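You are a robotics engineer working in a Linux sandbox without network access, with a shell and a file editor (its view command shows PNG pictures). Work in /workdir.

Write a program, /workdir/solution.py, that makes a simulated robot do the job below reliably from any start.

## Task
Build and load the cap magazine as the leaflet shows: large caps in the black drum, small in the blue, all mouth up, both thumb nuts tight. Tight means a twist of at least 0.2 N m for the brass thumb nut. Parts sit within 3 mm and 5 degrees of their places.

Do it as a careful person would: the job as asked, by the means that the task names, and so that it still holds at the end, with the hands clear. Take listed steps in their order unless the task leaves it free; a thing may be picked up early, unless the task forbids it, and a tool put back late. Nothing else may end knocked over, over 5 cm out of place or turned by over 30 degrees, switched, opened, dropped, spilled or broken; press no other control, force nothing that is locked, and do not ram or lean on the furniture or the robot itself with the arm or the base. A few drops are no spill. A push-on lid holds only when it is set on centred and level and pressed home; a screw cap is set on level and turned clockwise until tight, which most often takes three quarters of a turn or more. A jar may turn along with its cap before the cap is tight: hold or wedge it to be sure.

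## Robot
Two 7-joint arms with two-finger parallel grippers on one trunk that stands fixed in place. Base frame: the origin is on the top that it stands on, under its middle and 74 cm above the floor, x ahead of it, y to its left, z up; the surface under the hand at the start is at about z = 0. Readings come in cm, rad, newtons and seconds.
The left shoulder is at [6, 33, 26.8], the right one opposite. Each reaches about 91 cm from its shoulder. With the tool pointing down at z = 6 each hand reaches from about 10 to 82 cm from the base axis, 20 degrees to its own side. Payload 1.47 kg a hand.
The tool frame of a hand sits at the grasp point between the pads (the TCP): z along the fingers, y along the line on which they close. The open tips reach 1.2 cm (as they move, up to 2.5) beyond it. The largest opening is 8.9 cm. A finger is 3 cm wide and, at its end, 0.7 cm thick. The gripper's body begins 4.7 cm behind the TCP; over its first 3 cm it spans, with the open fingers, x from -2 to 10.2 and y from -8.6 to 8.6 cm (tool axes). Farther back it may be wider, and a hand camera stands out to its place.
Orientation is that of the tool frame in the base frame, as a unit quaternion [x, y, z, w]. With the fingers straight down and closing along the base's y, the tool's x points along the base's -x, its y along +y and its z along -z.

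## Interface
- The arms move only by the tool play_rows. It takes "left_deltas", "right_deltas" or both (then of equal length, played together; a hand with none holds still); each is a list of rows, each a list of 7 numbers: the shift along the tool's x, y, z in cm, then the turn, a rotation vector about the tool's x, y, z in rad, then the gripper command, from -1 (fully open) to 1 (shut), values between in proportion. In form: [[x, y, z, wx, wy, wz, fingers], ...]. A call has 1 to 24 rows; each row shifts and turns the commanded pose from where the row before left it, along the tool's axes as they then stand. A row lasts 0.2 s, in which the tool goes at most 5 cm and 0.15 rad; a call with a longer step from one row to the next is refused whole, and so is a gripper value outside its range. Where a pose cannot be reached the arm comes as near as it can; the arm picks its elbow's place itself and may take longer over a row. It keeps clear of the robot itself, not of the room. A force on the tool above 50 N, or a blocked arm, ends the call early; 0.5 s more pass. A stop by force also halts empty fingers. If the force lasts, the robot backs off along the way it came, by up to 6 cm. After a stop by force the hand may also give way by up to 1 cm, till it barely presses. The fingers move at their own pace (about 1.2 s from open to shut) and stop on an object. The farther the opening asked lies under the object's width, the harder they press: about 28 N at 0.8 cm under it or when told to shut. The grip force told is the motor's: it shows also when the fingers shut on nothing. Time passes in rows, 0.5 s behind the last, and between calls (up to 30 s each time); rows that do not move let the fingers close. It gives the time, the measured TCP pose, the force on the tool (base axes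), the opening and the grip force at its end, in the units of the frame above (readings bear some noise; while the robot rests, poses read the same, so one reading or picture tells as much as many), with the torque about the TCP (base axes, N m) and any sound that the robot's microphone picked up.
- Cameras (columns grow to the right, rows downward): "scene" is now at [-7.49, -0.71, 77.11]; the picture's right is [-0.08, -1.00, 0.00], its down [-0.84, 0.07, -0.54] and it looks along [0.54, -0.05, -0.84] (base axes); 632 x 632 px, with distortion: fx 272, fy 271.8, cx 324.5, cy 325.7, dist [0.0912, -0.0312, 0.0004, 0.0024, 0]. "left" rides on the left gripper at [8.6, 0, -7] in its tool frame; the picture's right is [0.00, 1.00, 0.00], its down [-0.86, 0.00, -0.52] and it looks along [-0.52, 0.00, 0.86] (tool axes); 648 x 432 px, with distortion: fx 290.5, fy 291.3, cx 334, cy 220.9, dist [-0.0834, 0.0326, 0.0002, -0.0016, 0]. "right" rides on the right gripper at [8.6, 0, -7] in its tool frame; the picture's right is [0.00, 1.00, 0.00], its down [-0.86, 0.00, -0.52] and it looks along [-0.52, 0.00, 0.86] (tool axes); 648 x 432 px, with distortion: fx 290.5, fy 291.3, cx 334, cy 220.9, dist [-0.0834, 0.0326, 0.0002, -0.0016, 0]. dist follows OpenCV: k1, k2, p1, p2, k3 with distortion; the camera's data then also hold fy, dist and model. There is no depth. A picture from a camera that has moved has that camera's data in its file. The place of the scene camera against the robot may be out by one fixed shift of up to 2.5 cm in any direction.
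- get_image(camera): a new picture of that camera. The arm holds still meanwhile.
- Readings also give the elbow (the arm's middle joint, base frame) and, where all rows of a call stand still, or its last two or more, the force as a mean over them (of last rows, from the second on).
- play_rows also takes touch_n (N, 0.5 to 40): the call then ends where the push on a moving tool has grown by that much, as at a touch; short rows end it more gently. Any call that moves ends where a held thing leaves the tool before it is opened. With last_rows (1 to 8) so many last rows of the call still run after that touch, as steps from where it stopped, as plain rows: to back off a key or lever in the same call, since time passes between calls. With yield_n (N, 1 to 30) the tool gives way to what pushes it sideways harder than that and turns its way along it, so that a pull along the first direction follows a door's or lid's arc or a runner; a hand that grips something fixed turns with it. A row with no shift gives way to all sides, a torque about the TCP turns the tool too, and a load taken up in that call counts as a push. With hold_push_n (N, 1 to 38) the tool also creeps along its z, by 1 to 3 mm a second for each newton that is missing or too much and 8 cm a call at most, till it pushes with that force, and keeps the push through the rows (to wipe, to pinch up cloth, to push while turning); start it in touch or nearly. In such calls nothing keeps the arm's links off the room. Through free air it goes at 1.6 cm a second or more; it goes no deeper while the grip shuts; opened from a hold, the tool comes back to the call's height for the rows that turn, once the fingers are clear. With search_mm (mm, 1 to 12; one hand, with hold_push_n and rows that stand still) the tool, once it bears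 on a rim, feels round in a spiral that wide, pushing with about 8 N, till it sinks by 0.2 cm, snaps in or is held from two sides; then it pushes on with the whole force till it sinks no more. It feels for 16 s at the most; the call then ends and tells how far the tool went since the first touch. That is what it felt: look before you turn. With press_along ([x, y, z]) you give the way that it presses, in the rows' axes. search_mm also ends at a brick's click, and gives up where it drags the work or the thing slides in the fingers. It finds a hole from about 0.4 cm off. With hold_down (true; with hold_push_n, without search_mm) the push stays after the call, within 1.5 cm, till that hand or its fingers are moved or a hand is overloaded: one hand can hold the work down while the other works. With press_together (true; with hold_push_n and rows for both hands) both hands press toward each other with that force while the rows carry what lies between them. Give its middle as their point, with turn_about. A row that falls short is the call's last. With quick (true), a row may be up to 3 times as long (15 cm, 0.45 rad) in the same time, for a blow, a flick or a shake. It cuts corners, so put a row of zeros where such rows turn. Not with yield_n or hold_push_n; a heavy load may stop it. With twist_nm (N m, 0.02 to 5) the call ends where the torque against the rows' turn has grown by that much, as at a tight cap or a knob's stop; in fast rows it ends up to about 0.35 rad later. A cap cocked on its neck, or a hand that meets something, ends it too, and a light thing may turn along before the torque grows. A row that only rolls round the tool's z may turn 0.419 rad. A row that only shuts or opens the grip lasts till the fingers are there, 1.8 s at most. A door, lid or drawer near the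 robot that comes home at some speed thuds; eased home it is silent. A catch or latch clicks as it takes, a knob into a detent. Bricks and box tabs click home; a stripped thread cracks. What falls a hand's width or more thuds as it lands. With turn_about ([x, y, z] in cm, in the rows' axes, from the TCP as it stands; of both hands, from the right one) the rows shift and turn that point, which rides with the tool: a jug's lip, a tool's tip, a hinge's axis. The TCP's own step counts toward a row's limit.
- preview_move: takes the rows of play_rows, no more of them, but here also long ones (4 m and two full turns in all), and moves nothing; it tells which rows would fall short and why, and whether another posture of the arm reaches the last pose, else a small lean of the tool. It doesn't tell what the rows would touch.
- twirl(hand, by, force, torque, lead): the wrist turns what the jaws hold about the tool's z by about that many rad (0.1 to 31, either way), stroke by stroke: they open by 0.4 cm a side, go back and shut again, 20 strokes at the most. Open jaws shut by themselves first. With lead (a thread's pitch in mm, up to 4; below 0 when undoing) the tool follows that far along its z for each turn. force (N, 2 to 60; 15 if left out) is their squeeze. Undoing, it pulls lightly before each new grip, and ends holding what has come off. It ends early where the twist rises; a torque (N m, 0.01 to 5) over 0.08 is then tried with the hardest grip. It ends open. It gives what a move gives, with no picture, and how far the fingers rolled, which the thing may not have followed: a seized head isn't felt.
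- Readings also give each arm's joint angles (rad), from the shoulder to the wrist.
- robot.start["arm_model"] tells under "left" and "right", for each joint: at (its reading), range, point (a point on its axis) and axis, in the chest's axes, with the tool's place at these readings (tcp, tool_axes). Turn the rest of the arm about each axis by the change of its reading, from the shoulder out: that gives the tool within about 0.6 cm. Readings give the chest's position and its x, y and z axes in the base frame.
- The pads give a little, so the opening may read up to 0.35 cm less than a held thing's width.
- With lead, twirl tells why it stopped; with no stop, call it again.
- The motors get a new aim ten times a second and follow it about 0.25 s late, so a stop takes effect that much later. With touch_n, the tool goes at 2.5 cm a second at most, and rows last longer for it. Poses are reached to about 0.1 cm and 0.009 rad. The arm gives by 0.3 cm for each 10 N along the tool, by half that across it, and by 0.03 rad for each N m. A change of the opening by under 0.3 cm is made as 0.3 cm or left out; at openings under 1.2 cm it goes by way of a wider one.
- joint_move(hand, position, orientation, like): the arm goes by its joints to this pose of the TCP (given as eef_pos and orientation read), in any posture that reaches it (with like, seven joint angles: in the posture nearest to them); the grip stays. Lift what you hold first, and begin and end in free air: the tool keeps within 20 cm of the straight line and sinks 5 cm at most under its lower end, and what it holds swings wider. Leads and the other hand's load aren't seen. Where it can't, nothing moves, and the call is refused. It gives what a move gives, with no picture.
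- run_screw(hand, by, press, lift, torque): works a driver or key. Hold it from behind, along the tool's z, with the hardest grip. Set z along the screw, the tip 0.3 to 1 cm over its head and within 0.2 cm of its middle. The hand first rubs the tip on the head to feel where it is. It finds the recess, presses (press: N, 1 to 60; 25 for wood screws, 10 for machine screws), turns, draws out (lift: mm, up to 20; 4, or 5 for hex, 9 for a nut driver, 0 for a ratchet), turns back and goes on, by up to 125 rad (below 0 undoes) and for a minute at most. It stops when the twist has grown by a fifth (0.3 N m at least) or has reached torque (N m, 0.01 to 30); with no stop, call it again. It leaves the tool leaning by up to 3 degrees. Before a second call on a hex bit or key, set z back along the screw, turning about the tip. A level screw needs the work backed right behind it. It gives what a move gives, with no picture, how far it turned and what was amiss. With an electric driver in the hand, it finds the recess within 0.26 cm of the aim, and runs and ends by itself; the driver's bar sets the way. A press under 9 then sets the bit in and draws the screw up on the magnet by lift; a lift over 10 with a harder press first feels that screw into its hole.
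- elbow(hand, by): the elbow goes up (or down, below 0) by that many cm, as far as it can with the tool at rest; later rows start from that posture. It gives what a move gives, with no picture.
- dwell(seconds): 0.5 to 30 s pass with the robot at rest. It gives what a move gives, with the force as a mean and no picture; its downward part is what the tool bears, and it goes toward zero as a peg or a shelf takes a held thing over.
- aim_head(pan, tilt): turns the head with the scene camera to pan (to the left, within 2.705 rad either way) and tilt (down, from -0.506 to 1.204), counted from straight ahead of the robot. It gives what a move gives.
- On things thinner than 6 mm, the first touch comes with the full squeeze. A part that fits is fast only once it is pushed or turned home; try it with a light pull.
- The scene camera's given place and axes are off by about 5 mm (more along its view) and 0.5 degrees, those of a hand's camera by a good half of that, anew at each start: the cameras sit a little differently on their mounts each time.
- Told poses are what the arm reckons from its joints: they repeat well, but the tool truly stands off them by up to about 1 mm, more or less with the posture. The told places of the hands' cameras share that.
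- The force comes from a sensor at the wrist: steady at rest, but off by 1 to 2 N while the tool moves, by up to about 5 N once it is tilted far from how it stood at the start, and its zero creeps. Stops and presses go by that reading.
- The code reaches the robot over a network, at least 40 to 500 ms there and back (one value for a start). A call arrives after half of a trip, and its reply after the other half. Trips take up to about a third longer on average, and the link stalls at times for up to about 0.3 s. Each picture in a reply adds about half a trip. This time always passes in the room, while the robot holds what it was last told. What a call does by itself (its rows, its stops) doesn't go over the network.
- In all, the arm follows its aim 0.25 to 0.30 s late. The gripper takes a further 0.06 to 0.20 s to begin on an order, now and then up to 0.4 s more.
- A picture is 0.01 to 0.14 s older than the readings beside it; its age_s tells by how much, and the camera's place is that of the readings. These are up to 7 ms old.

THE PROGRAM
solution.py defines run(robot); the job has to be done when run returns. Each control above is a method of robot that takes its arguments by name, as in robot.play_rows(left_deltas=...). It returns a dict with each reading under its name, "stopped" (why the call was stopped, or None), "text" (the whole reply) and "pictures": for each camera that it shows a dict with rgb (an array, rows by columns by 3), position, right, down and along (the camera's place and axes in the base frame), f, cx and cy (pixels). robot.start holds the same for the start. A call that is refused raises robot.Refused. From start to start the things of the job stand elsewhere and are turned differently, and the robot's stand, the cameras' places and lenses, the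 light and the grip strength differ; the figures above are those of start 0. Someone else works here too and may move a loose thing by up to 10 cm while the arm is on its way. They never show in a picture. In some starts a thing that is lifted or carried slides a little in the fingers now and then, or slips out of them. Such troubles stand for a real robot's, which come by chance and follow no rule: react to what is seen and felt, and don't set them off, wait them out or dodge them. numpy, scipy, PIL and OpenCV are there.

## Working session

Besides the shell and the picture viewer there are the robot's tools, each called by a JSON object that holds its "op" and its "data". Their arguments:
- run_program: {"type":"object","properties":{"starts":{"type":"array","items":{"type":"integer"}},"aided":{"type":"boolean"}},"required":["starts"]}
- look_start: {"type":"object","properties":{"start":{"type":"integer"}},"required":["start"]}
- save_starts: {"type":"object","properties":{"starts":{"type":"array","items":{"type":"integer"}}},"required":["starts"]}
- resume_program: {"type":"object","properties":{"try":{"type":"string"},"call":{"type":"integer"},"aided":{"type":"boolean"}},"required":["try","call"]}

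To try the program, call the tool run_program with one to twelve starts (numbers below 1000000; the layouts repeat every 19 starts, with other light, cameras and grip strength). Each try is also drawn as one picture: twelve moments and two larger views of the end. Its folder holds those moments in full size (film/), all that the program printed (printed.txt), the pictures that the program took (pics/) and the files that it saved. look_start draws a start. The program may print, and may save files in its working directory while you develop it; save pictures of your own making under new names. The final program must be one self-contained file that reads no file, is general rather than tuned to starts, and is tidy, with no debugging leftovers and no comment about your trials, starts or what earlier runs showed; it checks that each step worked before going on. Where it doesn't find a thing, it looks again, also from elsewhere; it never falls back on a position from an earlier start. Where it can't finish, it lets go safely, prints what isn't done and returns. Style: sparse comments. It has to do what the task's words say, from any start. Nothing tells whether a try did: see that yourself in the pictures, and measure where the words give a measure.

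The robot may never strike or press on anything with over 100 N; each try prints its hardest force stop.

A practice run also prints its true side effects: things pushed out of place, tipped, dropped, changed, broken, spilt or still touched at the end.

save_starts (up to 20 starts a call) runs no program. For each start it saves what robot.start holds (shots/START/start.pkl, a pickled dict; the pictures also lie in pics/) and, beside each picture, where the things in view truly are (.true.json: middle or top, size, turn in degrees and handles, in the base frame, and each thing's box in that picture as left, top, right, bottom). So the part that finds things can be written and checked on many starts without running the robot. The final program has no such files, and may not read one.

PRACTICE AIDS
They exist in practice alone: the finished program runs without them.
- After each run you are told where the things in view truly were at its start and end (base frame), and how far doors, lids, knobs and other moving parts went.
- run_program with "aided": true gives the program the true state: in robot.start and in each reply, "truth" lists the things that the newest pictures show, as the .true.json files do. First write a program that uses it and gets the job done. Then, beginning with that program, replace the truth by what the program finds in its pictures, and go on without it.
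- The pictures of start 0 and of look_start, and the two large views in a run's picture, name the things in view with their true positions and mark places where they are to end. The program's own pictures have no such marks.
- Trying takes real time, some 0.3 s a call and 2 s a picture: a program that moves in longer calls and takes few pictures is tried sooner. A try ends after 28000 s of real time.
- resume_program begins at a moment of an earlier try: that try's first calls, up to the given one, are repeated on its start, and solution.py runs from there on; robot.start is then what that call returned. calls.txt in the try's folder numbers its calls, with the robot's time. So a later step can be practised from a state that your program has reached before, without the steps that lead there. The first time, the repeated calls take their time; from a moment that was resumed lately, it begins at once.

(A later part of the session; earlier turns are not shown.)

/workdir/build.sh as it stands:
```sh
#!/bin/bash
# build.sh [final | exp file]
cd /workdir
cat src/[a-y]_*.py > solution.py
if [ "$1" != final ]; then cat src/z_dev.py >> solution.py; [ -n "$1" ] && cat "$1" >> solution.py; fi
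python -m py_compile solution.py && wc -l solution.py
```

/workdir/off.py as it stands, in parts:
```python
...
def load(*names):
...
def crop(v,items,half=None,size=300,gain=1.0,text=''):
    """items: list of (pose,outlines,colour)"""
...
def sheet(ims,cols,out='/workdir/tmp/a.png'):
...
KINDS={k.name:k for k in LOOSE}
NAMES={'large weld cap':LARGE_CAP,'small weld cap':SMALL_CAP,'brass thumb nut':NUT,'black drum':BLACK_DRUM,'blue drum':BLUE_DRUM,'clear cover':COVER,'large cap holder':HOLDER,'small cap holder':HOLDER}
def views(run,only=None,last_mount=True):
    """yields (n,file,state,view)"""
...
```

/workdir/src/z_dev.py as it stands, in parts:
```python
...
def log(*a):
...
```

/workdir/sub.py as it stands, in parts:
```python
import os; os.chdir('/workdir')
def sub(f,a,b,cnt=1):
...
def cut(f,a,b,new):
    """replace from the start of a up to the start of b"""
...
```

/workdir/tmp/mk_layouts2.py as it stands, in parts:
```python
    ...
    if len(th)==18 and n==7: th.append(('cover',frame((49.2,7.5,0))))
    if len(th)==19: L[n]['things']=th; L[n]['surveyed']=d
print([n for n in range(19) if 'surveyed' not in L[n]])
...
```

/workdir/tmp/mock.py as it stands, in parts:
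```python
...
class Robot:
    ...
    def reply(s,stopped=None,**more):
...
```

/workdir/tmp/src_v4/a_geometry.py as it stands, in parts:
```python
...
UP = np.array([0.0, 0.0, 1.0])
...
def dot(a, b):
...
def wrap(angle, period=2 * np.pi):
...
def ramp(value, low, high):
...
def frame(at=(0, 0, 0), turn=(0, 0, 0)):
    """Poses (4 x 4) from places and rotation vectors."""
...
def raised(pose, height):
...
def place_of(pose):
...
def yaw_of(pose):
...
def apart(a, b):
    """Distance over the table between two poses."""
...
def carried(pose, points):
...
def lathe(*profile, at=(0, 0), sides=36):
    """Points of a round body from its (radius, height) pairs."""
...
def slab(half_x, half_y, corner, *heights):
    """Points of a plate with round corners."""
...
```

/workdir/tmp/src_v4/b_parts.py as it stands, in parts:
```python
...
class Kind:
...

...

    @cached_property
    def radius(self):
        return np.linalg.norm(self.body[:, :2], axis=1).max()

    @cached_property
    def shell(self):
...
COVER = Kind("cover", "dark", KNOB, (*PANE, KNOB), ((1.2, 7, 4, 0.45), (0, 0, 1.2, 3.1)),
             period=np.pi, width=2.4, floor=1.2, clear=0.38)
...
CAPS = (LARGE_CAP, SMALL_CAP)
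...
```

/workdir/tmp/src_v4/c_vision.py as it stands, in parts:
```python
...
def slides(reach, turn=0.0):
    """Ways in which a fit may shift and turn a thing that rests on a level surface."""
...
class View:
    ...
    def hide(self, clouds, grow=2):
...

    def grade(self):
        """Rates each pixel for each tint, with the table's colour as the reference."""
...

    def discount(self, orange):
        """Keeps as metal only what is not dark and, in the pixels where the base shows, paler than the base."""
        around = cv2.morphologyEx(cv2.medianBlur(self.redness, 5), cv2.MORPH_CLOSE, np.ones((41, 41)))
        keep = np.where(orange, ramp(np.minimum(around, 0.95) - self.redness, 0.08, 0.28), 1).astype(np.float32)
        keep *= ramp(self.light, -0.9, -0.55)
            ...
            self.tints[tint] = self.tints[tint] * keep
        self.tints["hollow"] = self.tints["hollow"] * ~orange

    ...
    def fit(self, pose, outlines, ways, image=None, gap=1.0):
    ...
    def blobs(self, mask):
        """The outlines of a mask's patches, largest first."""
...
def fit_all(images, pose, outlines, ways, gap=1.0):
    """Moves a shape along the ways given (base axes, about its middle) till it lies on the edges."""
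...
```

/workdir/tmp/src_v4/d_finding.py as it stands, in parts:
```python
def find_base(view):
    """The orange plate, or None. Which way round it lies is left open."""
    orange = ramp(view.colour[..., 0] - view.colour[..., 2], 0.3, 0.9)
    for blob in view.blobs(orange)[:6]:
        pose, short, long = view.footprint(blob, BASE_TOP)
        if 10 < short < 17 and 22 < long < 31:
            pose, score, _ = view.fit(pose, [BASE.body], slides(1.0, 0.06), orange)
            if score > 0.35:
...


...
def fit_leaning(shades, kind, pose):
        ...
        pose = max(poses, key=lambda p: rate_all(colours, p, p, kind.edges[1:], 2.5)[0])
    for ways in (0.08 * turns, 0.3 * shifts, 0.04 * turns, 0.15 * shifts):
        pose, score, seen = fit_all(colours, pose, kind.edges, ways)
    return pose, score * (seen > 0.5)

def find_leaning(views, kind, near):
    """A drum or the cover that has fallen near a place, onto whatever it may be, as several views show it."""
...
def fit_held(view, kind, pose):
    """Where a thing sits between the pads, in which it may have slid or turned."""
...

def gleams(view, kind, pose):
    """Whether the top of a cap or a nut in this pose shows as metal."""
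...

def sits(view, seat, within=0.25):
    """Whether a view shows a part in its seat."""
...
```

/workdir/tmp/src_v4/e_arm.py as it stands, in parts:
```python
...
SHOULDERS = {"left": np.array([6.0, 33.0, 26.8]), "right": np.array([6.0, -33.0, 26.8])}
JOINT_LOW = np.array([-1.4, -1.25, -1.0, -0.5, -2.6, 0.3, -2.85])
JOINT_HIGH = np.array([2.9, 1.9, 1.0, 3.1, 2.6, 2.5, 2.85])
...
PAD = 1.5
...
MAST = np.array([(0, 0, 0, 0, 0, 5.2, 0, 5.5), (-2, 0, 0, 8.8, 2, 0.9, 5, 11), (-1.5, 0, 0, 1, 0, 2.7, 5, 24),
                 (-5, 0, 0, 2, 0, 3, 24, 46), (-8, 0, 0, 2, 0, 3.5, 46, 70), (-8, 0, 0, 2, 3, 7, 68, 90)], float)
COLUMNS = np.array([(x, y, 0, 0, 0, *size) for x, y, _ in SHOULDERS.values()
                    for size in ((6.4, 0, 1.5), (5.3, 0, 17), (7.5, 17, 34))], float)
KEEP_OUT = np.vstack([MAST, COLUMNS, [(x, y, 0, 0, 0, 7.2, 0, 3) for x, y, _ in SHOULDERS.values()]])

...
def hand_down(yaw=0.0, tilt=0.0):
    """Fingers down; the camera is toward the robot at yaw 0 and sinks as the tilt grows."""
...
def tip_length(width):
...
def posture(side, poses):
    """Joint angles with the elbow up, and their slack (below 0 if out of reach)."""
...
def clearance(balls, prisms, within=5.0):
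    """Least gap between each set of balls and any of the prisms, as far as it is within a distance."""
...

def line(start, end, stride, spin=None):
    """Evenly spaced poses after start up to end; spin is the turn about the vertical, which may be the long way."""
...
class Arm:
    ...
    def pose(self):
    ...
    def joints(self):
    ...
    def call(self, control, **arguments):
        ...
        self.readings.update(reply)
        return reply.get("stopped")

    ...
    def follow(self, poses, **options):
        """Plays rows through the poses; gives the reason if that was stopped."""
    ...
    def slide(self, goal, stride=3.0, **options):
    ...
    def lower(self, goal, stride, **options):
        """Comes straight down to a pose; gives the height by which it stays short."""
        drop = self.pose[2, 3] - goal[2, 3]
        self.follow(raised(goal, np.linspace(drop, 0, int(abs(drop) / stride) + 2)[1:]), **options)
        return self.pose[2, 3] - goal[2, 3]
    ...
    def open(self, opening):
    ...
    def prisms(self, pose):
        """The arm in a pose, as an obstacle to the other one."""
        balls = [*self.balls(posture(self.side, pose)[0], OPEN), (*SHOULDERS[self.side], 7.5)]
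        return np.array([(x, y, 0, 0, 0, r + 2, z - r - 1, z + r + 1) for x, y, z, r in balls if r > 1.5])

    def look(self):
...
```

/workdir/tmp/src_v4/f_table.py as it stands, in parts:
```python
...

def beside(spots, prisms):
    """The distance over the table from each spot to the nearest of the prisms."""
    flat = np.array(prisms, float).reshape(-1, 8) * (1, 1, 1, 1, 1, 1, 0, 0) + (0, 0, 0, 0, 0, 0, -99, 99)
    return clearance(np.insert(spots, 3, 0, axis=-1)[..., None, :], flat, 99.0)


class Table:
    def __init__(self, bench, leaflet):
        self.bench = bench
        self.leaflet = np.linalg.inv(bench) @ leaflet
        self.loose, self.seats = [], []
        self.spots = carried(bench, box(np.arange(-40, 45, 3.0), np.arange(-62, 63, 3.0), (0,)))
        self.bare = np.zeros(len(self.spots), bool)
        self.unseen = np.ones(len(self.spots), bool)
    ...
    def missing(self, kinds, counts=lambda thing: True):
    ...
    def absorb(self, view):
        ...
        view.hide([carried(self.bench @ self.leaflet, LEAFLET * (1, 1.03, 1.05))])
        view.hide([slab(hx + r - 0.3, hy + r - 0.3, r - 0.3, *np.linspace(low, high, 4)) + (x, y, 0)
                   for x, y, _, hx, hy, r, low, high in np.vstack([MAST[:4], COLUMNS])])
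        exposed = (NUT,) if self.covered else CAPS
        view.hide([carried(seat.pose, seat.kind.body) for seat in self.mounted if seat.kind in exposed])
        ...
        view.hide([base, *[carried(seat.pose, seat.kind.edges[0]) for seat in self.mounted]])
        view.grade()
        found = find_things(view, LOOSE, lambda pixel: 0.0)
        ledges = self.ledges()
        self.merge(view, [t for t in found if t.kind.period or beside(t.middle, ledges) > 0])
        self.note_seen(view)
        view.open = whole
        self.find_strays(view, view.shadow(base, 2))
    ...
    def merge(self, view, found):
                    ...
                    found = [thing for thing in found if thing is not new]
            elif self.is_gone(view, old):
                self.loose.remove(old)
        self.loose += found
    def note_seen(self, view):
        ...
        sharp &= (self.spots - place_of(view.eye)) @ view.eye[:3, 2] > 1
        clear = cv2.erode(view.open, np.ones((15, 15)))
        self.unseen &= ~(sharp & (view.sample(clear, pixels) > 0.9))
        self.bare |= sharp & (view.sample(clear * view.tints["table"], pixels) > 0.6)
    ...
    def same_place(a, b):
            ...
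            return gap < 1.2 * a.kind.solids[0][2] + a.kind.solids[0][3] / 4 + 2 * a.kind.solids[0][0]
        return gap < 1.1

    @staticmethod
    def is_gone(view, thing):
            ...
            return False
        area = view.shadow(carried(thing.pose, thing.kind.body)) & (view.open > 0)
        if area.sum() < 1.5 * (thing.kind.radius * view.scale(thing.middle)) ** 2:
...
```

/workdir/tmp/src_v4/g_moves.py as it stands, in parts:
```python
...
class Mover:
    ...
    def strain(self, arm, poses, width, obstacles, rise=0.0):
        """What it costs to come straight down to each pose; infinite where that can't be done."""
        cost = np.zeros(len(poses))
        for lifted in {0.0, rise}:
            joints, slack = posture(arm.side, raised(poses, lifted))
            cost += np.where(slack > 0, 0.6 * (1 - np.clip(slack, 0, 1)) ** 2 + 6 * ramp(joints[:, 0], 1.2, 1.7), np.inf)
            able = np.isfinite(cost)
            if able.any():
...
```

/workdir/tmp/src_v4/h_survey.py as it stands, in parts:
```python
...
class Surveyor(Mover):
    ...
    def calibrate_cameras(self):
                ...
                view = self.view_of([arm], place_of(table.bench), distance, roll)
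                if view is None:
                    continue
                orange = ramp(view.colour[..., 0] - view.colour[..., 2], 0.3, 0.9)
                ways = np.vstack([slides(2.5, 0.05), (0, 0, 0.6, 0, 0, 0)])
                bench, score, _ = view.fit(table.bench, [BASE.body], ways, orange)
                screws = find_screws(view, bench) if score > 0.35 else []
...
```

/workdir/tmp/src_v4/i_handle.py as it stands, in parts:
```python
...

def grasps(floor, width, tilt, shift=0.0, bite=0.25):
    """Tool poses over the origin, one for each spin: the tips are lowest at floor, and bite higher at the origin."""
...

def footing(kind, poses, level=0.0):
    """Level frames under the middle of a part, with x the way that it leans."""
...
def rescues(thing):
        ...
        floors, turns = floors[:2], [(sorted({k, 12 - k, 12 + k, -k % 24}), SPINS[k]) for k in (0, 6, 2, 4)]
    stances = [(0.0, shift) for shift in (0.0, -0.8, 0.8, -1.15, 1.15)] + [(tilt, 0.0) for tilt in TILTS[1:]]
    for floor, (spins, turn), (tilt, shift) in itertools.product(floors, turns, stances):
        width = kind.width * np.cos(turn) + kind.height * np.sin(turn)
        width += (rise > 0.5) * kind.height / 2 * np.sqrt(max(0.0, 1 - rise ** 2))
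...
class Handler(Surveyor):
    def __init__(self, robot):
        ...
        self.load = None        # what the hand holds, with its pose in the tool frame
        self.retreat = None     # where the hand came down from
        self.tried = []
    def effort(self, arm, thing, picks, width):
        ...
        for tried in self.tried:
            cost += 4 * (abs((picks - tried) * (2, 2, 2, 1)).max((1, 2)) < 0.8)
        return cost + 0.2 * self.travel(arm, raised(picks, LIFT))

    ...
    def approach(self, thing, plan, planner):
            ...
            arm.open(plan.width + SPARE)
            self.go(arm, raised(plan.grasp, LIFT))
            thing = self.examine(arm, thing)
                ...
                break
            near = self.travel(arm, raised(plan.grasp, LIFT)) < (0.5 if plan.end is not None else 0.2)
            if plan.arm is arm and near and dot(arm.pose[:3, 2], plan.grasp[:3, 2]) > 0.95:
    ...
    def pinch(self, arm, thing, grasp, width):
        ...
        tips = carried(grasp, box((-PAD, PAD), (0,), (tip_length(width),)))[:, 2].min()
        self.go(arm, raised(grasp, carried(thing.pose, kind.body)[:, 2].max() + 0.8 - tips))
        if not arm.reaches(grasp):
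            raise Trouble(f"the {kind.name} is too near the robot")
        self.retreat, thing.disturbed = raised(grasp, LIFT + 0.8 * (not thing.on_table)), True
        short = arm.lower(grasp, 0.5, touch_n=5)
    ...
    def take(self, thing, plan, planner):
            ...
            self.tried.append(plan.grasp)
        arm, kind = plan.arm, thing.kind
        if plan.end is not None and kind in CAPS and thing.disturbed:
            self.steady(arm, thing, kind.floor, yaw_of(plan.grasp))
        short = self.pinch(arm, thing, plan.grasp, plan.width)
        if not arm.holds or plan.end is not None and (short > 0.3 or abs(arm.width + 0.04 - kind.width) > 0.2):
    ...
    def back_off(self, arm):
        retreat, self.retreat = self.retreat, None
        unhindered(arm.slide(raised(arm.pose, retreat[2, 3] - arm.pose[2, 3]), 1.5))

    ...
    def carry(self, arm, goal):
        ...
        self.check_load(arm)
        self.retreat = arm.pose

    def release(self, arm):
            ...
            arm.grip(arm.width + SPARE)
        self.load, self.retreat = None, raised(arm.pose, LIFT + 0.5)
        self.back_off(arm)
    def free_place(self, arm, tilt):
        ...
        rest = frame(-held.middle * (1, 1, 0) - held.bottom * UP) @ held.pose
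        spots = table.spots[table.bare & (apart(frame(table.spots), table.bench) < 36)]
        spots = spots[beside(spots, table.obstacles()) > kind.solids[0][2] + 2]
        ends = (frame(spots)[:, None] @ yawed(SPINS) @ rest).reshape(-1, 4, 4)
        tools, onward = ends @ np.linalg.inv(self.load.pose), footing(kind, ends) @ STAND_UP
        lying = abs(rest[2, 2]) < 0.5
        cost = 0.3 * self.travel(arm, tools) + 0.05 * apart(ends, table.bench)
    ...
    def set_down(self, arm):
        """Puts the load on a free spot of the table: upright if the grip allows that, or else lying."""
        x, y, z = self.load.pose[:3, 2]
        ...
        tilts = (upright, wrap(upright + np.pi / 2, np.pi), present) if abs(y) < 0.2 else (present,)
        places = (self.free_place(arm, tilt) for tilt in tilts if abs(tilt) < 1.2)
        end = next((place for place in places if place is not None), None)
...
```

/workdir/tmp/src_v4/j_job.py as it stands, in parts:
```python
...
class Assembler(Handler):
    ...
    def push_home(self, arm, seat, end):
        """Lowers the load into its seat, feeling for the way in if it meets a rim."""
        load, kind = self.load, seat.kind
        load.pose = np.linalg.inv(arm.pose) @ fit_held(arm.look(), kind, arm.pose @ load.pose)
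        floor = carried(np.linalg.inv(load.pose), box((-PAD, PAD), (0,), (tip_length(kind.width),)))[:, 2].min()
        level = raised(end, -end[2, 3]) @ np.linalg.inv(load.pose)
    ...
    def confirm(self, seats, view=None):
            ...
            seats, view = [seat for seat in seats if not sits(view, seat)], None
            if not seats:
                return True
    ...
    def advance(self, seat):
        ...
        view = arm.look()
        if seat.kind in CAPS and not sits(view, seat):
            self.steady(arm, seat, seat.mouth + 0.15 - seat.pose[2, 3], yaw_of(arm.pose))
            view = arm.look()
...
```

```bash
cd /workdir && cat sub.py && cat > tmp/ed1.py <<'E'
import sys; sys.path.insert(0,'/workdir')
from sub import *
# arm
sub('e','JOINT_LOW = np.array([-1.4,','JOINT_LOW = np.array([-2.3,')
sub('e','[(x, y, 0, 0, 0, 7.2, 0, 3) for x, y, _ in SHOULDERS.values()]','[(x + 1.3, y, 0, 0, 0, 7.3, 3.3, 11) for x, y, _ in SHOULDERS.values()]')
sub('e','''def line(start, end''','''def beside(spots, prisms):
    """The distance over the table from each spot to the nearest of the prisms."""
    flat = np.array(prisms, float).reshape(-1, 8) * (1, 1, 1, 1, 1, 1, 0, 0) + (0, 0, 0, 0, 0, 0, -99, 99)
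    return clearance(np.insert(spots, 3, 0, axis=-1)[..., None, :], flat, 99.0)


def backed(poses, height):
    """Tool poses drawn back by a height: straight up, but along the tool where the robot's body is near."""
    slant = poses[..., :3, 2] * (1, 1, 0) / poses[..., 2:3, 2] * (beside(place_of(poses), KEEP_OUT) < 5)[..., None]
    return frame(np.asarray(height)[..., None] * (UP + slant)) @ poses


def line(start, end''')
cut('f','def beside(','class Table','')
sub('e','''        return reply.get("stopped")''','''        return reply.get("stopped") or next((key for key in reply if "out of reach" in key), None)''')
sub('e','''        """Comes straight down to a pose; gives''','''        """Comes down to a pose; gives''')
sub('e','self.follow(raised(goal, np.linspace(drop','self.follow(backed(goal, np.linspace(drop')
sub('e','''r + 2, z - r - 1, z + r + 1)''','''r + 6, z - r - 3, z + r + 3)''')
# moves
sub('g','''        """What it costs to come straight down to each pose;''','''        """What it costs to come down to each pose;''')
sub('g','''posture(arm.side, raised(poses, lifted))
            cost += np.where(slack > 0, 0.6 * (1 - np.clip(slack, 0, 1)) ** 2 + 6 * ramp(joints[:, 0], 1.2, 1.7), np.inf)
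''','''posture(arm.side, backed(poses, lifted))
            cost += np.where(slack > 0, 0.6 * (1 - np.clip(slack, 0, 1)) ** 2, np.inf)
            cost += 6 * ramp(abs(joints[:, 0]), 1.2, 1.7)
''')
# handling
cut('i','def grasps(','def footing','''def grasps(floor, width, tilt, offset=0.0, bite=0.25):
    """Tool poses over the origin, one for each spin, with the tips lowest at floor.

    The origin lies offset from the pads' middle, or else where tilted tips are higher by bite.
    """
    offset = offset or np.sign(tilt) * max(0.0, PAD - bite / max(np.tan(abs(tilt)), 0.01))
    height = floor + (PAD - abs(offset)) * np.sin(abs(tilt))
    return frame(height * UP) @ hand_down(SPINS, tilt) @ frame((-offset, 0, -tip_length(width)))


''')
sub('i','''+ [(tilt, 0.0) for tilt in TILTS[1:]]
''','''+ [(tilt, 0.0) for tilt in TILTS[1:]]
    stances += [(tilt, np.copysign(1.15, tilt)) for tilt in TILTS[1:5]]
''')
sub('i','''            cost += 4 * (abs((picks - tried) * (2, 2, 2, 1)).max((1, 2)) < 0.8)
        return cost + 0.2 * self.travel(arm, raised(picks, LIFT))''','''            alike = abs((picks - tried) * (2, 2, 2, 1)) < 0.8
            cost += 2 * alike.all((1, 2)) + 2 * alike[..., 2:].all((1, 2))
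        return cost + 0.2 * self.travel(arm, backed(picks, LIFT))''')
sub('i','self.go(arm, raised(plan.grasp, LIFT))','self.go(arm, backed(plan.grasp, LIFT))')
sub('i','self.travel(arm, raised(plan.grasp, LIFT))','self.travel(arm, backed(plan.grasp, LIFT))')
sub('i','self.go(arm, raised(grasp, carried(','self.go(arm, backed(grasp, carried(')
sub('i','self.retreat = None     # where the hand came down from','self.retreat = None     # the height from which the hand came down')
sub('i','self.retreat, thing.disturbed = raised(grasp, LIFT + 0.8 * (not thing.on_table)), True','self.retreat, thing.disturbed = grasp[2, 3] + LIFT + 0.8 * (not thing.on_table), True')
sub('i','arm.slide(raised(arm.pose, retreat[2, 3] - arm.pose[2, 3]), 1.5)','arm.slide(backed(arm.pose, retreat - arm.pose[2, 3]), 1.5)')
sub('i','self.retreat = arm.pose\n','self.retreat = arm.pose[2, 3]\n')
sub('i','None, raised(arm.pose, LIFT + 0.5)','None, arm.pose[2, 3] + LIFT + 0.5')
sub('i','''        spots = table.spots[table.bare & (apart(frame(table.spots), table.bench) < 36)]
''','''        handy = (apart(frame(table.spots), table.bench) < 36) & (beside(table.spots, KEEP_OUT) > 8)
        spots = table.spots[table.bare & handy]
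''')
sub('i','lying = abs(rest[2, 2]) < 0.5','lying = abs(rest[2, 2]) < 0.65')
cut('i','''        """Puts the load on a free spot''','''        places = (''','''        """Puts the load on a free spot of the table: upright if the grip allows that, or else so that it lies."""
        x, y, z = self.load.pose[:3, 2]
        upright, present = np.arctan2(-x, -z), np.arcsin(-arm.pose[2, 0])
        lying = wrap(upright + np.pi / 2, np.pi)
        toppling = lying - np.copysign((0.3, 0.55), lying - present) if abs(upright - present) > 2.6 else ()
        tilts = (upright, lying, *toppling, present) if abs(y) < 0.2 else (present,)
''')
sub('i','''        arm, kind = plan.arm, thing.kind
        if plan.end is not None and kind in CAPS''','''        arm, kind = plan.arm, thing.kind
        if kind.period and not thing.on_table:
            self.table.forget(thing)
        if plan.end is not None and kind in CAPS''')
E
echo
```

```text
import os; os.chdir('/workdir')
def sub(f,a,b,cnt=1):
    f='src/'+[x for x in os.listdir('src') if x.startswith(f+'_')][0] if len(f)==1 else f
    s=open(f).read(); assert a in s,(f,a); open(f,'w').write(s.replace(a,b,cnt))
def cut(f,a,b,new):
    """replace from the start of a up to the start of b"""
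    f='src/'+[x for x in os.listdir('src') if x.startswith(f+'_')][0] if len(f)==1 else f
    s=open(f).read(); i=s.index(a); j=s.index(b,i+1) if b else len(s); open(f,'w').write(s[:i]+new+s[j:])
```

```bash
cd /workdir && python - <<'E'
s=open('tmp/ed1.py').read()
i=s.index("sub('i','''        arm, kind = plan.arm, thing.kind"); s=s[:i]
s+='''
sub('h','if kind.period and table.missing([kind]):','if kind.period and table.missing([kind], lambda thing: thing.on_table):')
'''
open('tmp/ed1.py','w').write(s)
E
python tmp/ed1.py && ./build.sh; grep -n -E "leaning|TROUBLE|examine black|picture" runs/023_start57/log.txt | sed -n 8,50p | cut -c1-210
```

```text
1926 solution.py
21:[20] picture right
30:[22] picture right
33:[24] picture right
36:[26] picture right
62:[29] picture right
64:  examine black drum [20.96 11.15  0.  ] yaw -30.3 tilt 0.0 0.76 moved 0.05 TRUE black drum d=[-0.06  0.05  0.  ] dyaw 0.3 tilt 0
72:  TROUBLE in go: stopped in row 9 (right hand): the held thing left the tool; the commanded pose is now the measured one
75:[38] picture right
77:[40] picture right
79:[42] picture right
83:  leaning black drum [39.    2.31  2.98] yaw 30.9 tilt 24.5 0.58 TRUE black drum d=[ 0.13 -0.04  0.64] dyaw 4.1 tilt 28
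87:[45] picture right
88:  examine black drum [39.    2.25  2.98] yaw 30.6 tilt 24.5 0.58 moved 0.0 TRUE black drum d=[0.13 0.02 0.64] dyaw 4.4 tilt 28
93:  TROUBLE in take: the fingers met something at the black drum
98:[52] picture right
99:  examine black drum [39.24  1.98  2.98] yaw 31.0 tilt 24.5 0.56 moved 0.0 TRUE black drum d=[-0.25  0.37  0.64] dyaw 4.0 tilt 27
104:  TROUBLE in take: the fingers met something at the black drum
108:[58] picture right
109:  examine black drum [39.24  1.98  2.98] yaw 31.0 tilt 24.5 0.56 moved 0.0 TRUE black drum d=[-0.45  0.37  0.64] dyaw 4.0 tilt 27
114:  TROUBLE in take: the fingers met something at the black drum
120:[66] picture right
121:  examine black drum [39.02  2.2   2.98] yaw 30.3 tilt 24.5 0.59 moved 0.0 TRUE black drum d=[-0.2   0.17  0.64] dyaw 4.7 tilt 27
124:[68] picture right
125:  examine black drum [39.09  1.88  2.98] yaw 28.6 tilt 24.5 0.57 moved 0.0 TRUE black drum d=[-0.28  0.48  0.64] dyaw 6.4 tilt 27
130:  TROUBLE in take: the fingers met something at the black drum
135:[75] picture right
136:  examine black drum [39.09  1.88  2.98] yaw 28.6 tilt 24.5 0.57 moved 0.0 TRUE black drum d=[-0.38  0.48  0.54] dyaw 5.4 tilt 26
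141:  TROUBLE in take: the fingers met something at the black drum
145:[81] picture right
146:  examine black drum [39.09  1.88  2.98] yaw 28.6 tilt 24.5 0.57 moved 0.0 TRUE black drum d=[-2.38  0.68 -1.46] dyaw 8.4 tilt 0
153:  TROUBLE in take: the fingers did not close well on a black drum
158:[90] picture right
159:  examine black drum [39.09  1.88  2.98] yaw 28.6 tilt 24.5 0.57 moved 0.0 TRUE black drum d=[-2.38  0.58 -1.46] dyaw 8.4 tilt 0
166:  TROUBLE in take: the fingers did not close well on a black drum
170:[98] picture right
171:  examine black drum [39.09  1.88  2.98] yaw 28.6 tilt 24.5 0.57 moved 0.0 TRUE black drum d=[-2.38  0.48 -1.46] dyaw 9.4 tilt 0
178:  TROUBLE in take: the fingers did not close well on a black drum
183:[107] picture right
184:  examine black drum [39.09  1.88  2.98] yaw 28.6 tilt 24.5 0.57 moved 0.0 TRUE black drum d=[-2.38  0.28 -1.46] dyaw 9.4 tilt 0
191:  TROUBLE in take: the fingers did not close well on a black drum
195:[115] picture right
196:  examine black drum [39.09  1.88  2.98] yaw 28.6 tilt 24.5 0.57 moved 0.0 TRUE black drum d=[-1.78  0.78 -1.46] dyaw 9.4 tilt 0
203:  TROUBLE in take: the fingers did not close well on a black drum
```

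```bash
cd /workdir && cat > tmp/ln.py <<'E'
import sys; sys.path.insert(0,'/workdir')
from off import *
run=sys.argv[1]; kind=KINDS[sys.argv[2]]; ns=[int(x) for x in sys.argv[3:]]
V=list(views(run,ns)); vs=[v for *_,v in V]; s=V[0][2]
t=[t for t in s['truth'] if NAMES.get(t['name']) is kind][0]; print(t)
t0=time.time(); th=find_leaning(vs,kind,np.array([*t['centre'][:2],0])+(2,-1,0)); print(th.middle-t['centre'],np.degrees(np.arccos(th.pose[2,2])),th.quality,time.time()-t0)
sheet([crop(v,[(th.pose,kind.edges,(0,255,0))],size=500,gain=1.6) for v in vs],3)
E
python tmp/ln.py 023_start57 "black drum" 38 40 42
```

```text
{'name': 'black drum', 'centre': [38.8, 2.7, 4.8], 'size': [9.8, 9.8, 2.6], 'yaw': -175.0, 'tilt': 28, 'foot_top_z': [0.5, 9.2]}
[-0.22  0.04 -0.99] 23.645401126395413 0.5436616539955139 2.9068448543548584
```

View /workdir/tmp/a.png

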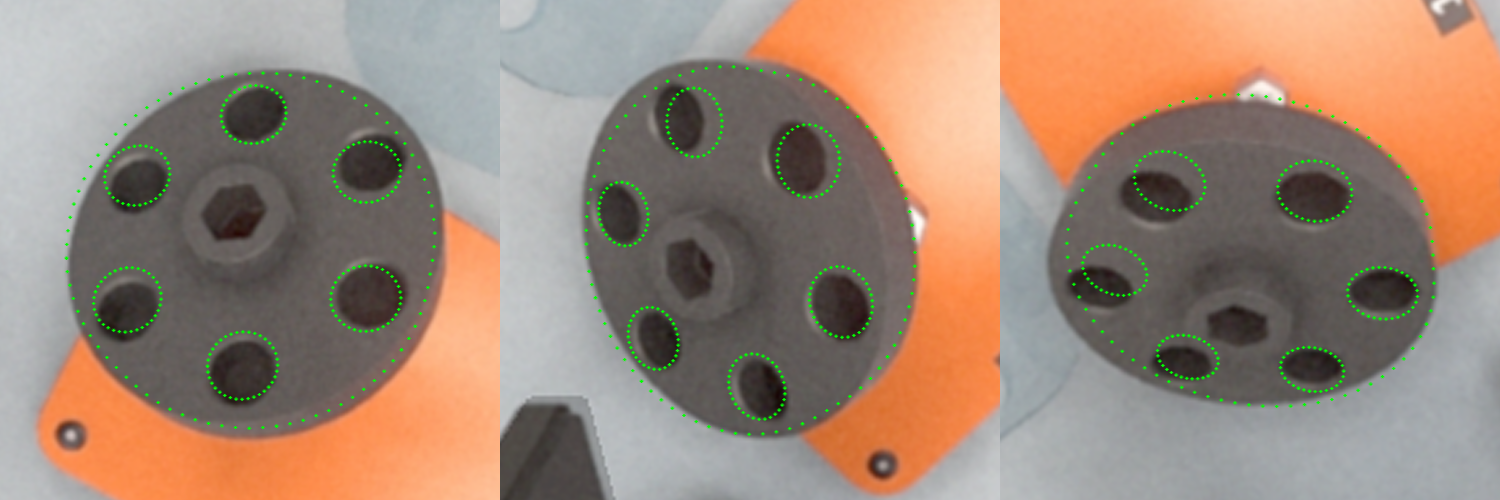

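```bash
cd /workdir && cat > tmp/ln2.py <<'E'
import sys,re; sys.path.insert(0,'/workdir')
from off import *
for f in sorted(glob.glob('runs/0[2-9]*/log.txt')):
    pics=[]
    for l in open(f):
        m=re.match(r'\[(\d+)\] picture [lr]',l)
        if m: pics.append(int(m[1]))
        m=re.match(r'  leaning ([a-z ]+) \[',l)
        if m:
            kind=KINDS[m[1]]; V=list(views(f.split('/')[1],pics[-3:])); vs=[v for *_,v in V]
            t=[t for *_,s,v in V for t in s['truth'] or [] if NAMES.get(t['name']) is kind]
            if not t: continue
            t=t[0]; out=[]
            for d in ((2,-1,0),(-3,2.4,0),(.5,.7,0)):
                t0=time.time(); th=find_leaning(vs,kind,np.array([*t['centre'][:2],0])+d); out.append(f"{np.linalg.norm(th.middle-t['centre']):.2f} {np.degrees(np.arccos(th.pose[2,2])):.0f} q{th.quality:.2f}")
            print(f[5:16],pics[-1],kind.name,'tilt',t['tilt'],out,f'{time.time()-t0:.1f}s',flush=True)
E
python tmp/ln2.py
python - <<'E'
import sys; sys.path.insert(0,'/workdir')
from sub import *
cut('d','''    for ways in (0.08 * turns''','''    return pose, score * (seen > 0.5)''','''    for size in (2, 2, 1, 1, 0.5)[2 * (kind is COVER):]:
        for ways in (0.08 * turns, 0.3 * shifts):
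            pose, score, seen = fit_all(colours, pose, kind.edges, size * ways)
''')
E
python tmp/ln2.py
```

```text
022_start7/ 19 black drum tilt 0 ['0.21 4 q0.78', '0.39 17 q0.62', '0.39 20 q0.59'] 2.9s
022_start7/ 52 black drum tilt 9 ['0.20 11 q0.72', '0.23 16 q0.71', '0.40 15 q0.62'] 2.3s
022_start7/ 84 black drum tilt 0 ['0.06 1 q0.80', '0.06 0 q0.80', '0.03 6 q0.78'] 3.6s
022_start7/ 104 blue drum tilt 17 ['0.12 16 q0.79', '0.09 16 q0.79', '0.11 16 q0.79'] 3.1s
022_start7/ 133 blue drum tilt 0 ['0.06 1 q0.77', '0.08 1 q0.77', '0.06 1 q0.77'] 2.9s
022_start7/ 148 blue drum tilt 0 ['0.09 0 q0.76', '0.08 0 q0.76', '0.09 1 q0.76'] 3.3s
022_start7/ 168 blue drum tilt 0 ['0.06 1 q0.80', '0.07 1 q0.80', '0.06 1 q0.80'] 2.7s
022_start7/ 188 cover tilt 18 ['0.12 17 q0.63', '0.13 18 q0.61', '0.13 17 q0.63'] 4.7s
022_start7/ 220 cover tilt 0 ['0.10 0 q0.69', '0.09 0 q0.69', '0.09 0 q0.69'] 4.0s
023_start57 42 black drum tilt 28 ['1.02 24 q0.54', '0.44 26 q0.72', '0.15 27 q0.76'] 2.6s
023_start57 144 black drum tilt 0 ['0.09 1 q0.78', '0.09 2 q0.78', '0.10 2 q0.78'] 2.7s
023_start65 63 blue drum tilt 0 ['0.04 0 q0.78', '0.04 0 q0.78', '0.04 0 q0.78'] 2.0s
024_start80 246 cover tilt 17 ['0.14 16 q0.59', '0.10 17 q0.60', '0.11 17 q0.60'] 3.1s
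024_start80 252 cover tilt 17 ['0.09 19 q0.58', '0.10 19 q0.57', '0.10 18 q0.60'] 3.4s
022_start7/ 19 black drum tilt 0 ['0.10 1 q0.80', '0.09 1 q0.80', '0.09 1 q0.80'] 3.3s
022_start7/ 52 black drum tilt 9 ['0.03 8 q0.80', '0.02 8 q0.80', '0.02 8 q0.80'] 3.1s
022_start7/ 84 black drum tilt 0 ['0.08 1 q0.80', '0.09 1 q0.80', '0.06 1 q0.80'] 3.1s
022_start7/ 104 blue drum tilt 17 ['0.10 17 q0.79', '0.08 17 q0.79', '0.11 16 q0.79'] 3.7s
022_start7/ 133 blue drum tilt 0 ['0.06 1 q0.77', '0.08 1 q0.77', '0.06 1 q0.77'] 3.5s
022_start7/ 148 blue drum tilt 0 ['0.09 0 q0.76', '0.08 0 q0.76', '0.09 0 q0.76'] 4.0s
022_start7/ 168 blue drum tilt 0 ['0.06 1 q0.80', '0.06 1 q0.80', '0.06 0 q0.80'] 3.1s
022_start7/ 188 cover tilt 18 ['0.12 17 q0.63', '0.11 18 q0.63', '0.11 17 q0.63'] 4.1s
022_start7/ 220 cover tilt 0 ['0.08 0 q0.69', '0.09 0 q0.69', '0.09 0 q0.69'] 4.0s
023_start57 42 black drum tilt 28 ['0.04 28 q0.78', '0.03 28 q0.78', '0.03 28 q0.78'] 2.9s
023_start57 144 black drum tilt 0 ['0.10 1 q0.78', '0.09 0 q0.78', '0.09 0 q0.78'] 3.0s
023_start65 63 blue drum tilt 0 ['0.04 0 q0.78', '0.04 0 q0.78', '0.04 0 q0.78'] 3.2s
024_start80 246 cover tilt 17 ['0.13 16 q0.60', '0.10 17 q0.60', '0.11 17 q0.60'] 5.9s
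024_start80 252 cover tilt 17 ['0.12 17 q0.60', '0.11 17 q0.60', '0.12 17 q0.60'] 4.9s
```

```bash
cd /workdir && cat > tmp/ed2.py <<'E'
import sys; sys.path.insert(0,'/workdir')
from sub import *
sub('c','''    def grade(self):''','''    def well_open(self):
        return cv2.erode(self.open, np.ones((15, 15)))

    def grade(self):''')
sub('f','''        clear = cv2.erode(view.open, np.ones((15, 15)))
''','''        clear = view.well_open()
''')
sub('f','thing.kind.body)) & (view.open > 0)','thing.kind.body)) & (view.well_open() > 0)')
sub('f','''            elif self.is_gone(view, old):
                self.loose.remove(old)''','''            elif self.is_gone(view, old):
                self.forget(old)''')
sub('f','''        return gap < 1.1
''','''        return gap < (1.1 if a.kind.period or b.kind.period else 0.9 * (a.kind.radius + b.kind.radius))
''')
cut('f','''        view.hide([slab(hx''','''        exposed =''','''        view.grade()
        metal = view.open * cv2.dilate(view.tints["metal"].round(), np.ones((15, 15)))
        view.hide([slab(hx + r - 0.3, hy + r - 0.3, r - 0.3, *np.linspace(low, high, 4)) + (x, y, 0)
                   for x, y, _, hx, hy, r, low, high in np.vstack([MAST[:4], COLUMNS])])
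        view.open = np.maximum(view.open, metal)
''')
sub('d','''def gleams(''','''def pocket_shift(view, seat):
    """How far a cap's pocket stands aside because its drum has turned on the post."""
    pose, score, _ = view.fit(seat.pose, [lathe((seat.kind.radius + 0.1, seat.mouth - seat.pose[2, 3]))], slides(0.2))
    aside = seat.pose[:3, 1]
    return aside * dot(aside, place_of(pose) - place_of(seat.pose)) * (score > 0.6)


def gleams(''')
sub('d','def sits(view, seat, within=0.25)','def sits(view, seat, within=0.35)')
cut('j','''        load, kind = self.load, seat.kind
        load.pose''','''        floor = carried''','''        load, kind, view = self.load, seat.kind, arm.look()
        load.pose = np.linalg.inv(arm.pose) @ fit_held(view, kind, arm.pose @ load.pose)
        if kind in CAPS:
            view.hide([carried(arm.pose @ load.pose, kind.body)], 1)
            end = frame(0.7 * pocket_shift(view, seat)) @ end
''')
sub('j','''not sits(view, seat):
            self.steady(arm, seat, seat.mouth + 0.15 - seat.pose[2, 3], yaw_of(arm.pose))''','''not sits(view, seat, 0.2):
            self.steady(arm, seat, seat.mouth + 0.15 - seat.pose[2, 3], yaw_of(seat.pose) + np.pi / 2)''')
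cut('j','''            if view is None:
                arm, pose''','''            if not seats:''','''            view = view or self.view_of([self.active], middle, 20, roll)
            seats, view = [seat for seat in seats if not (view and sits(view, seat))], None
''')
E
python tmp/ed2.py && ./build.sh && sed -n '/def absorb/,/def find_strays/p' src/f_table.py
```

```text
1940 solution.py
    def absorb(self, view):
        """Brings the list of loose things up to date from a view."""
        view.hide([carried(self.bench @ self.leaflet, LEAFLET * (1, 1.03, 1.05))])
        view.grade()
        metal = view.open * cv2.dilate(view.tints["metal"].round(), np.ones((15, 15)))
        view.hide([slab(hx + r - 0.3, hy + r - 0.3, r - 0.3, *np.linspace(low, high, 4)) + (x, y, 0)
                   for x, y, _, hx, hy, r, low, high in np.vstack([MAST[:4], COLUMNS])])
        view.open = np.maximum(view.open, metal)
        exposed = (NUT,) if self.covered else CAPS
        view.hide([carried(seat.pose, seat.kind.body) for seat in self.mounted if seat.kind in exposed])
        whole, base = view.open.copy(), carried(self.bench, BASE.body)
        view.hide([base, *[carried(seat.pose, seat.kind.edges[0]) for seat in self.mounted]])
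        view.grade()
        found = find_things(view, LOOSE, lambda pixel: 0.0)
        ledges = self.ledges()
        self.merge(view, [t for t in found if t.kind.period or beside(t.middle, ledges) > 0])
        self.note_seen(view)
        view.open = whole
        self.find_strays(view, view.shadow(base, 2))
        view.open = whole

    def find_strays(self, view, base):
```

```bash
cd /workdir && python - <<'E'
import sys; sys.path.insert(0,'/workdir')
from sub import *
sub('c','''    def well_open(self):''','''    @cached_property
    def orange(self):
        return ramp(self.colour[..., 0] - self.colour[..., 2], 0.3, 0.9)

    def well_open(self):''')
sub('d','''    orange = ramp(view.colour[..., 0] - view.colour[..., 2], 0.3, 0.9)
    for blob in view.blobs(orange)''','''    for blob in view.blobs(view.orange)''')
sub('d','slides(1.0, 0.06), orange)','slides(1.0, 0.06), view.orange)')
sub('h','''                orange = ramp(view.colour[..., 0] - view.colour[..., 2], 0.3, 0.9)
''','')
sub('h','ways, orange)','ways, view.orange)')
sub('f','''        view.grade()
        metal = view.open * cv2.dilate(view.tints["metal"].round(), np.ones((15, 15)))
''','''        metal = view.open * cv2.dilate(np.float32(view.orange > 0.3), np.ones((15, 15)))
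''')
sub('c','''    def discount(self, orange):''','''    def discount(self, base):''')
sub('c','np.where(orange, ramp','np.where(base, ramp')
sub('c','* ~orange','* ~base')
# layouts 2, 11, 17 for the mock
s=open('tmp/mk_layouts2.py').read()
s=s.replace("    if len(th)==19:","    if n==2: th=[t for t in th if abs(t[1][0,3]-20.86)>.01]\n    if n==17: th=[t for t in th if abs(t[1][0,3]-36.88)>.01]\n    if n==11 and len(th)==18: th.append(('small cap',frame((26.8,6.9,0))))\n    if len(th)==19:")
open('tmp/mk_layouts2.py','w').write(s)
E
./build.sh; python tmp/mk_layouts2.py | head -1; (python tmp/mock.py 0,1,2,3,4,5,6,7,8 0 > tmp/m1.txt 2>&1 &  python tmp/mock.py 9,10,11,12,13,14,15,16,17,18 0 > tmp/m2.txt 2>&1; wait); cat tmp/m1.txt tmp/m2.txt | cut -c1-260
```

```text
1941 solution.py
[]
0 OK   t=654 think=24 calls=268 takes=17 rescues=0 maxcost=4.4 {} [] drops 0
1 OK   t=695 think=36 calls=290 takes=19 rescues=2 maxcost=18.1 {} [] drops 0
2 OK   t=683 think=24 calls=287 takes=19 rescues=2 maxcost=10.2 {} [] drops 0
3 OK   t=653 think=17 calls=264 takes=17 rescues=0 maxcost=3.9 {} [] drops 0
4 OK   t=633 think=20 calls=258 takes=17 rescues=0 maxcost=3.8 {} [] drops 0
5 OK   t=677 think=20 calls=269 takes=17 rescues=0 maxcost=2.5 {} [] drops 0
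6 OK   t=635 think=18 calls=257 takes=17 rescues=0 maxcost=3.8 {} [] drops 0
7 OK   t=635 think=23 calls=258 takes=17 rescues=0 maxcost=4.8 {} [] drops 0
8 OK   t=660 think=24 calls=270 takes=17 rescues=0 maxcost=5.1 {'there is no place to look from': 1} [] drops 0
9 OK   t=672 think=26 calls=276 takes=17 rescues=0 maxcost=7.7 {} [] drops 0
10 OK   t=638 think=24 calls=257 takes=17 rescues=0 maxcost=5.1 {} [] drops 0
11 OK   t=658 think=20 calls=272 takes=18 rescues=1 maxcost=10.0 {} [] drops 0
12 OK   t=654 think=22 calls=260 takes=17 rescues=0 maxcost=9.9 {} [] drops 0
13 OK   t=645 think=18 calls=258 takes=17 rescues=0 maxcost=6.2 {} [] drops 0
14 OK   t=636 think=16 calls=258 takes=17 rescues=0 maxcost=2.5 {} [] drops 0
15 OK   t=652 think=30 calls=261 takes=17 rescues=0 maxcost=5.7 {} [] drops 0
16 OK   t=661 think=25 calls=265 takes=17 rescues=0 maxcost=4.5 {} [] drops 0
17 OK   t=631 think=26 calls=255 takes=17 rescues=0 maxcost=5.2 {} [] drops 0
18 OK   t=661 think=25 calls=274 takes=18 rescues=1 maxcost=9.8 {} [] drops 0
```

```bash
cd /workdir; rm -rf tmp/src_v5; cp -r src tmp/src_v5; ./build.sh
```

```text
1941 solution.py
```

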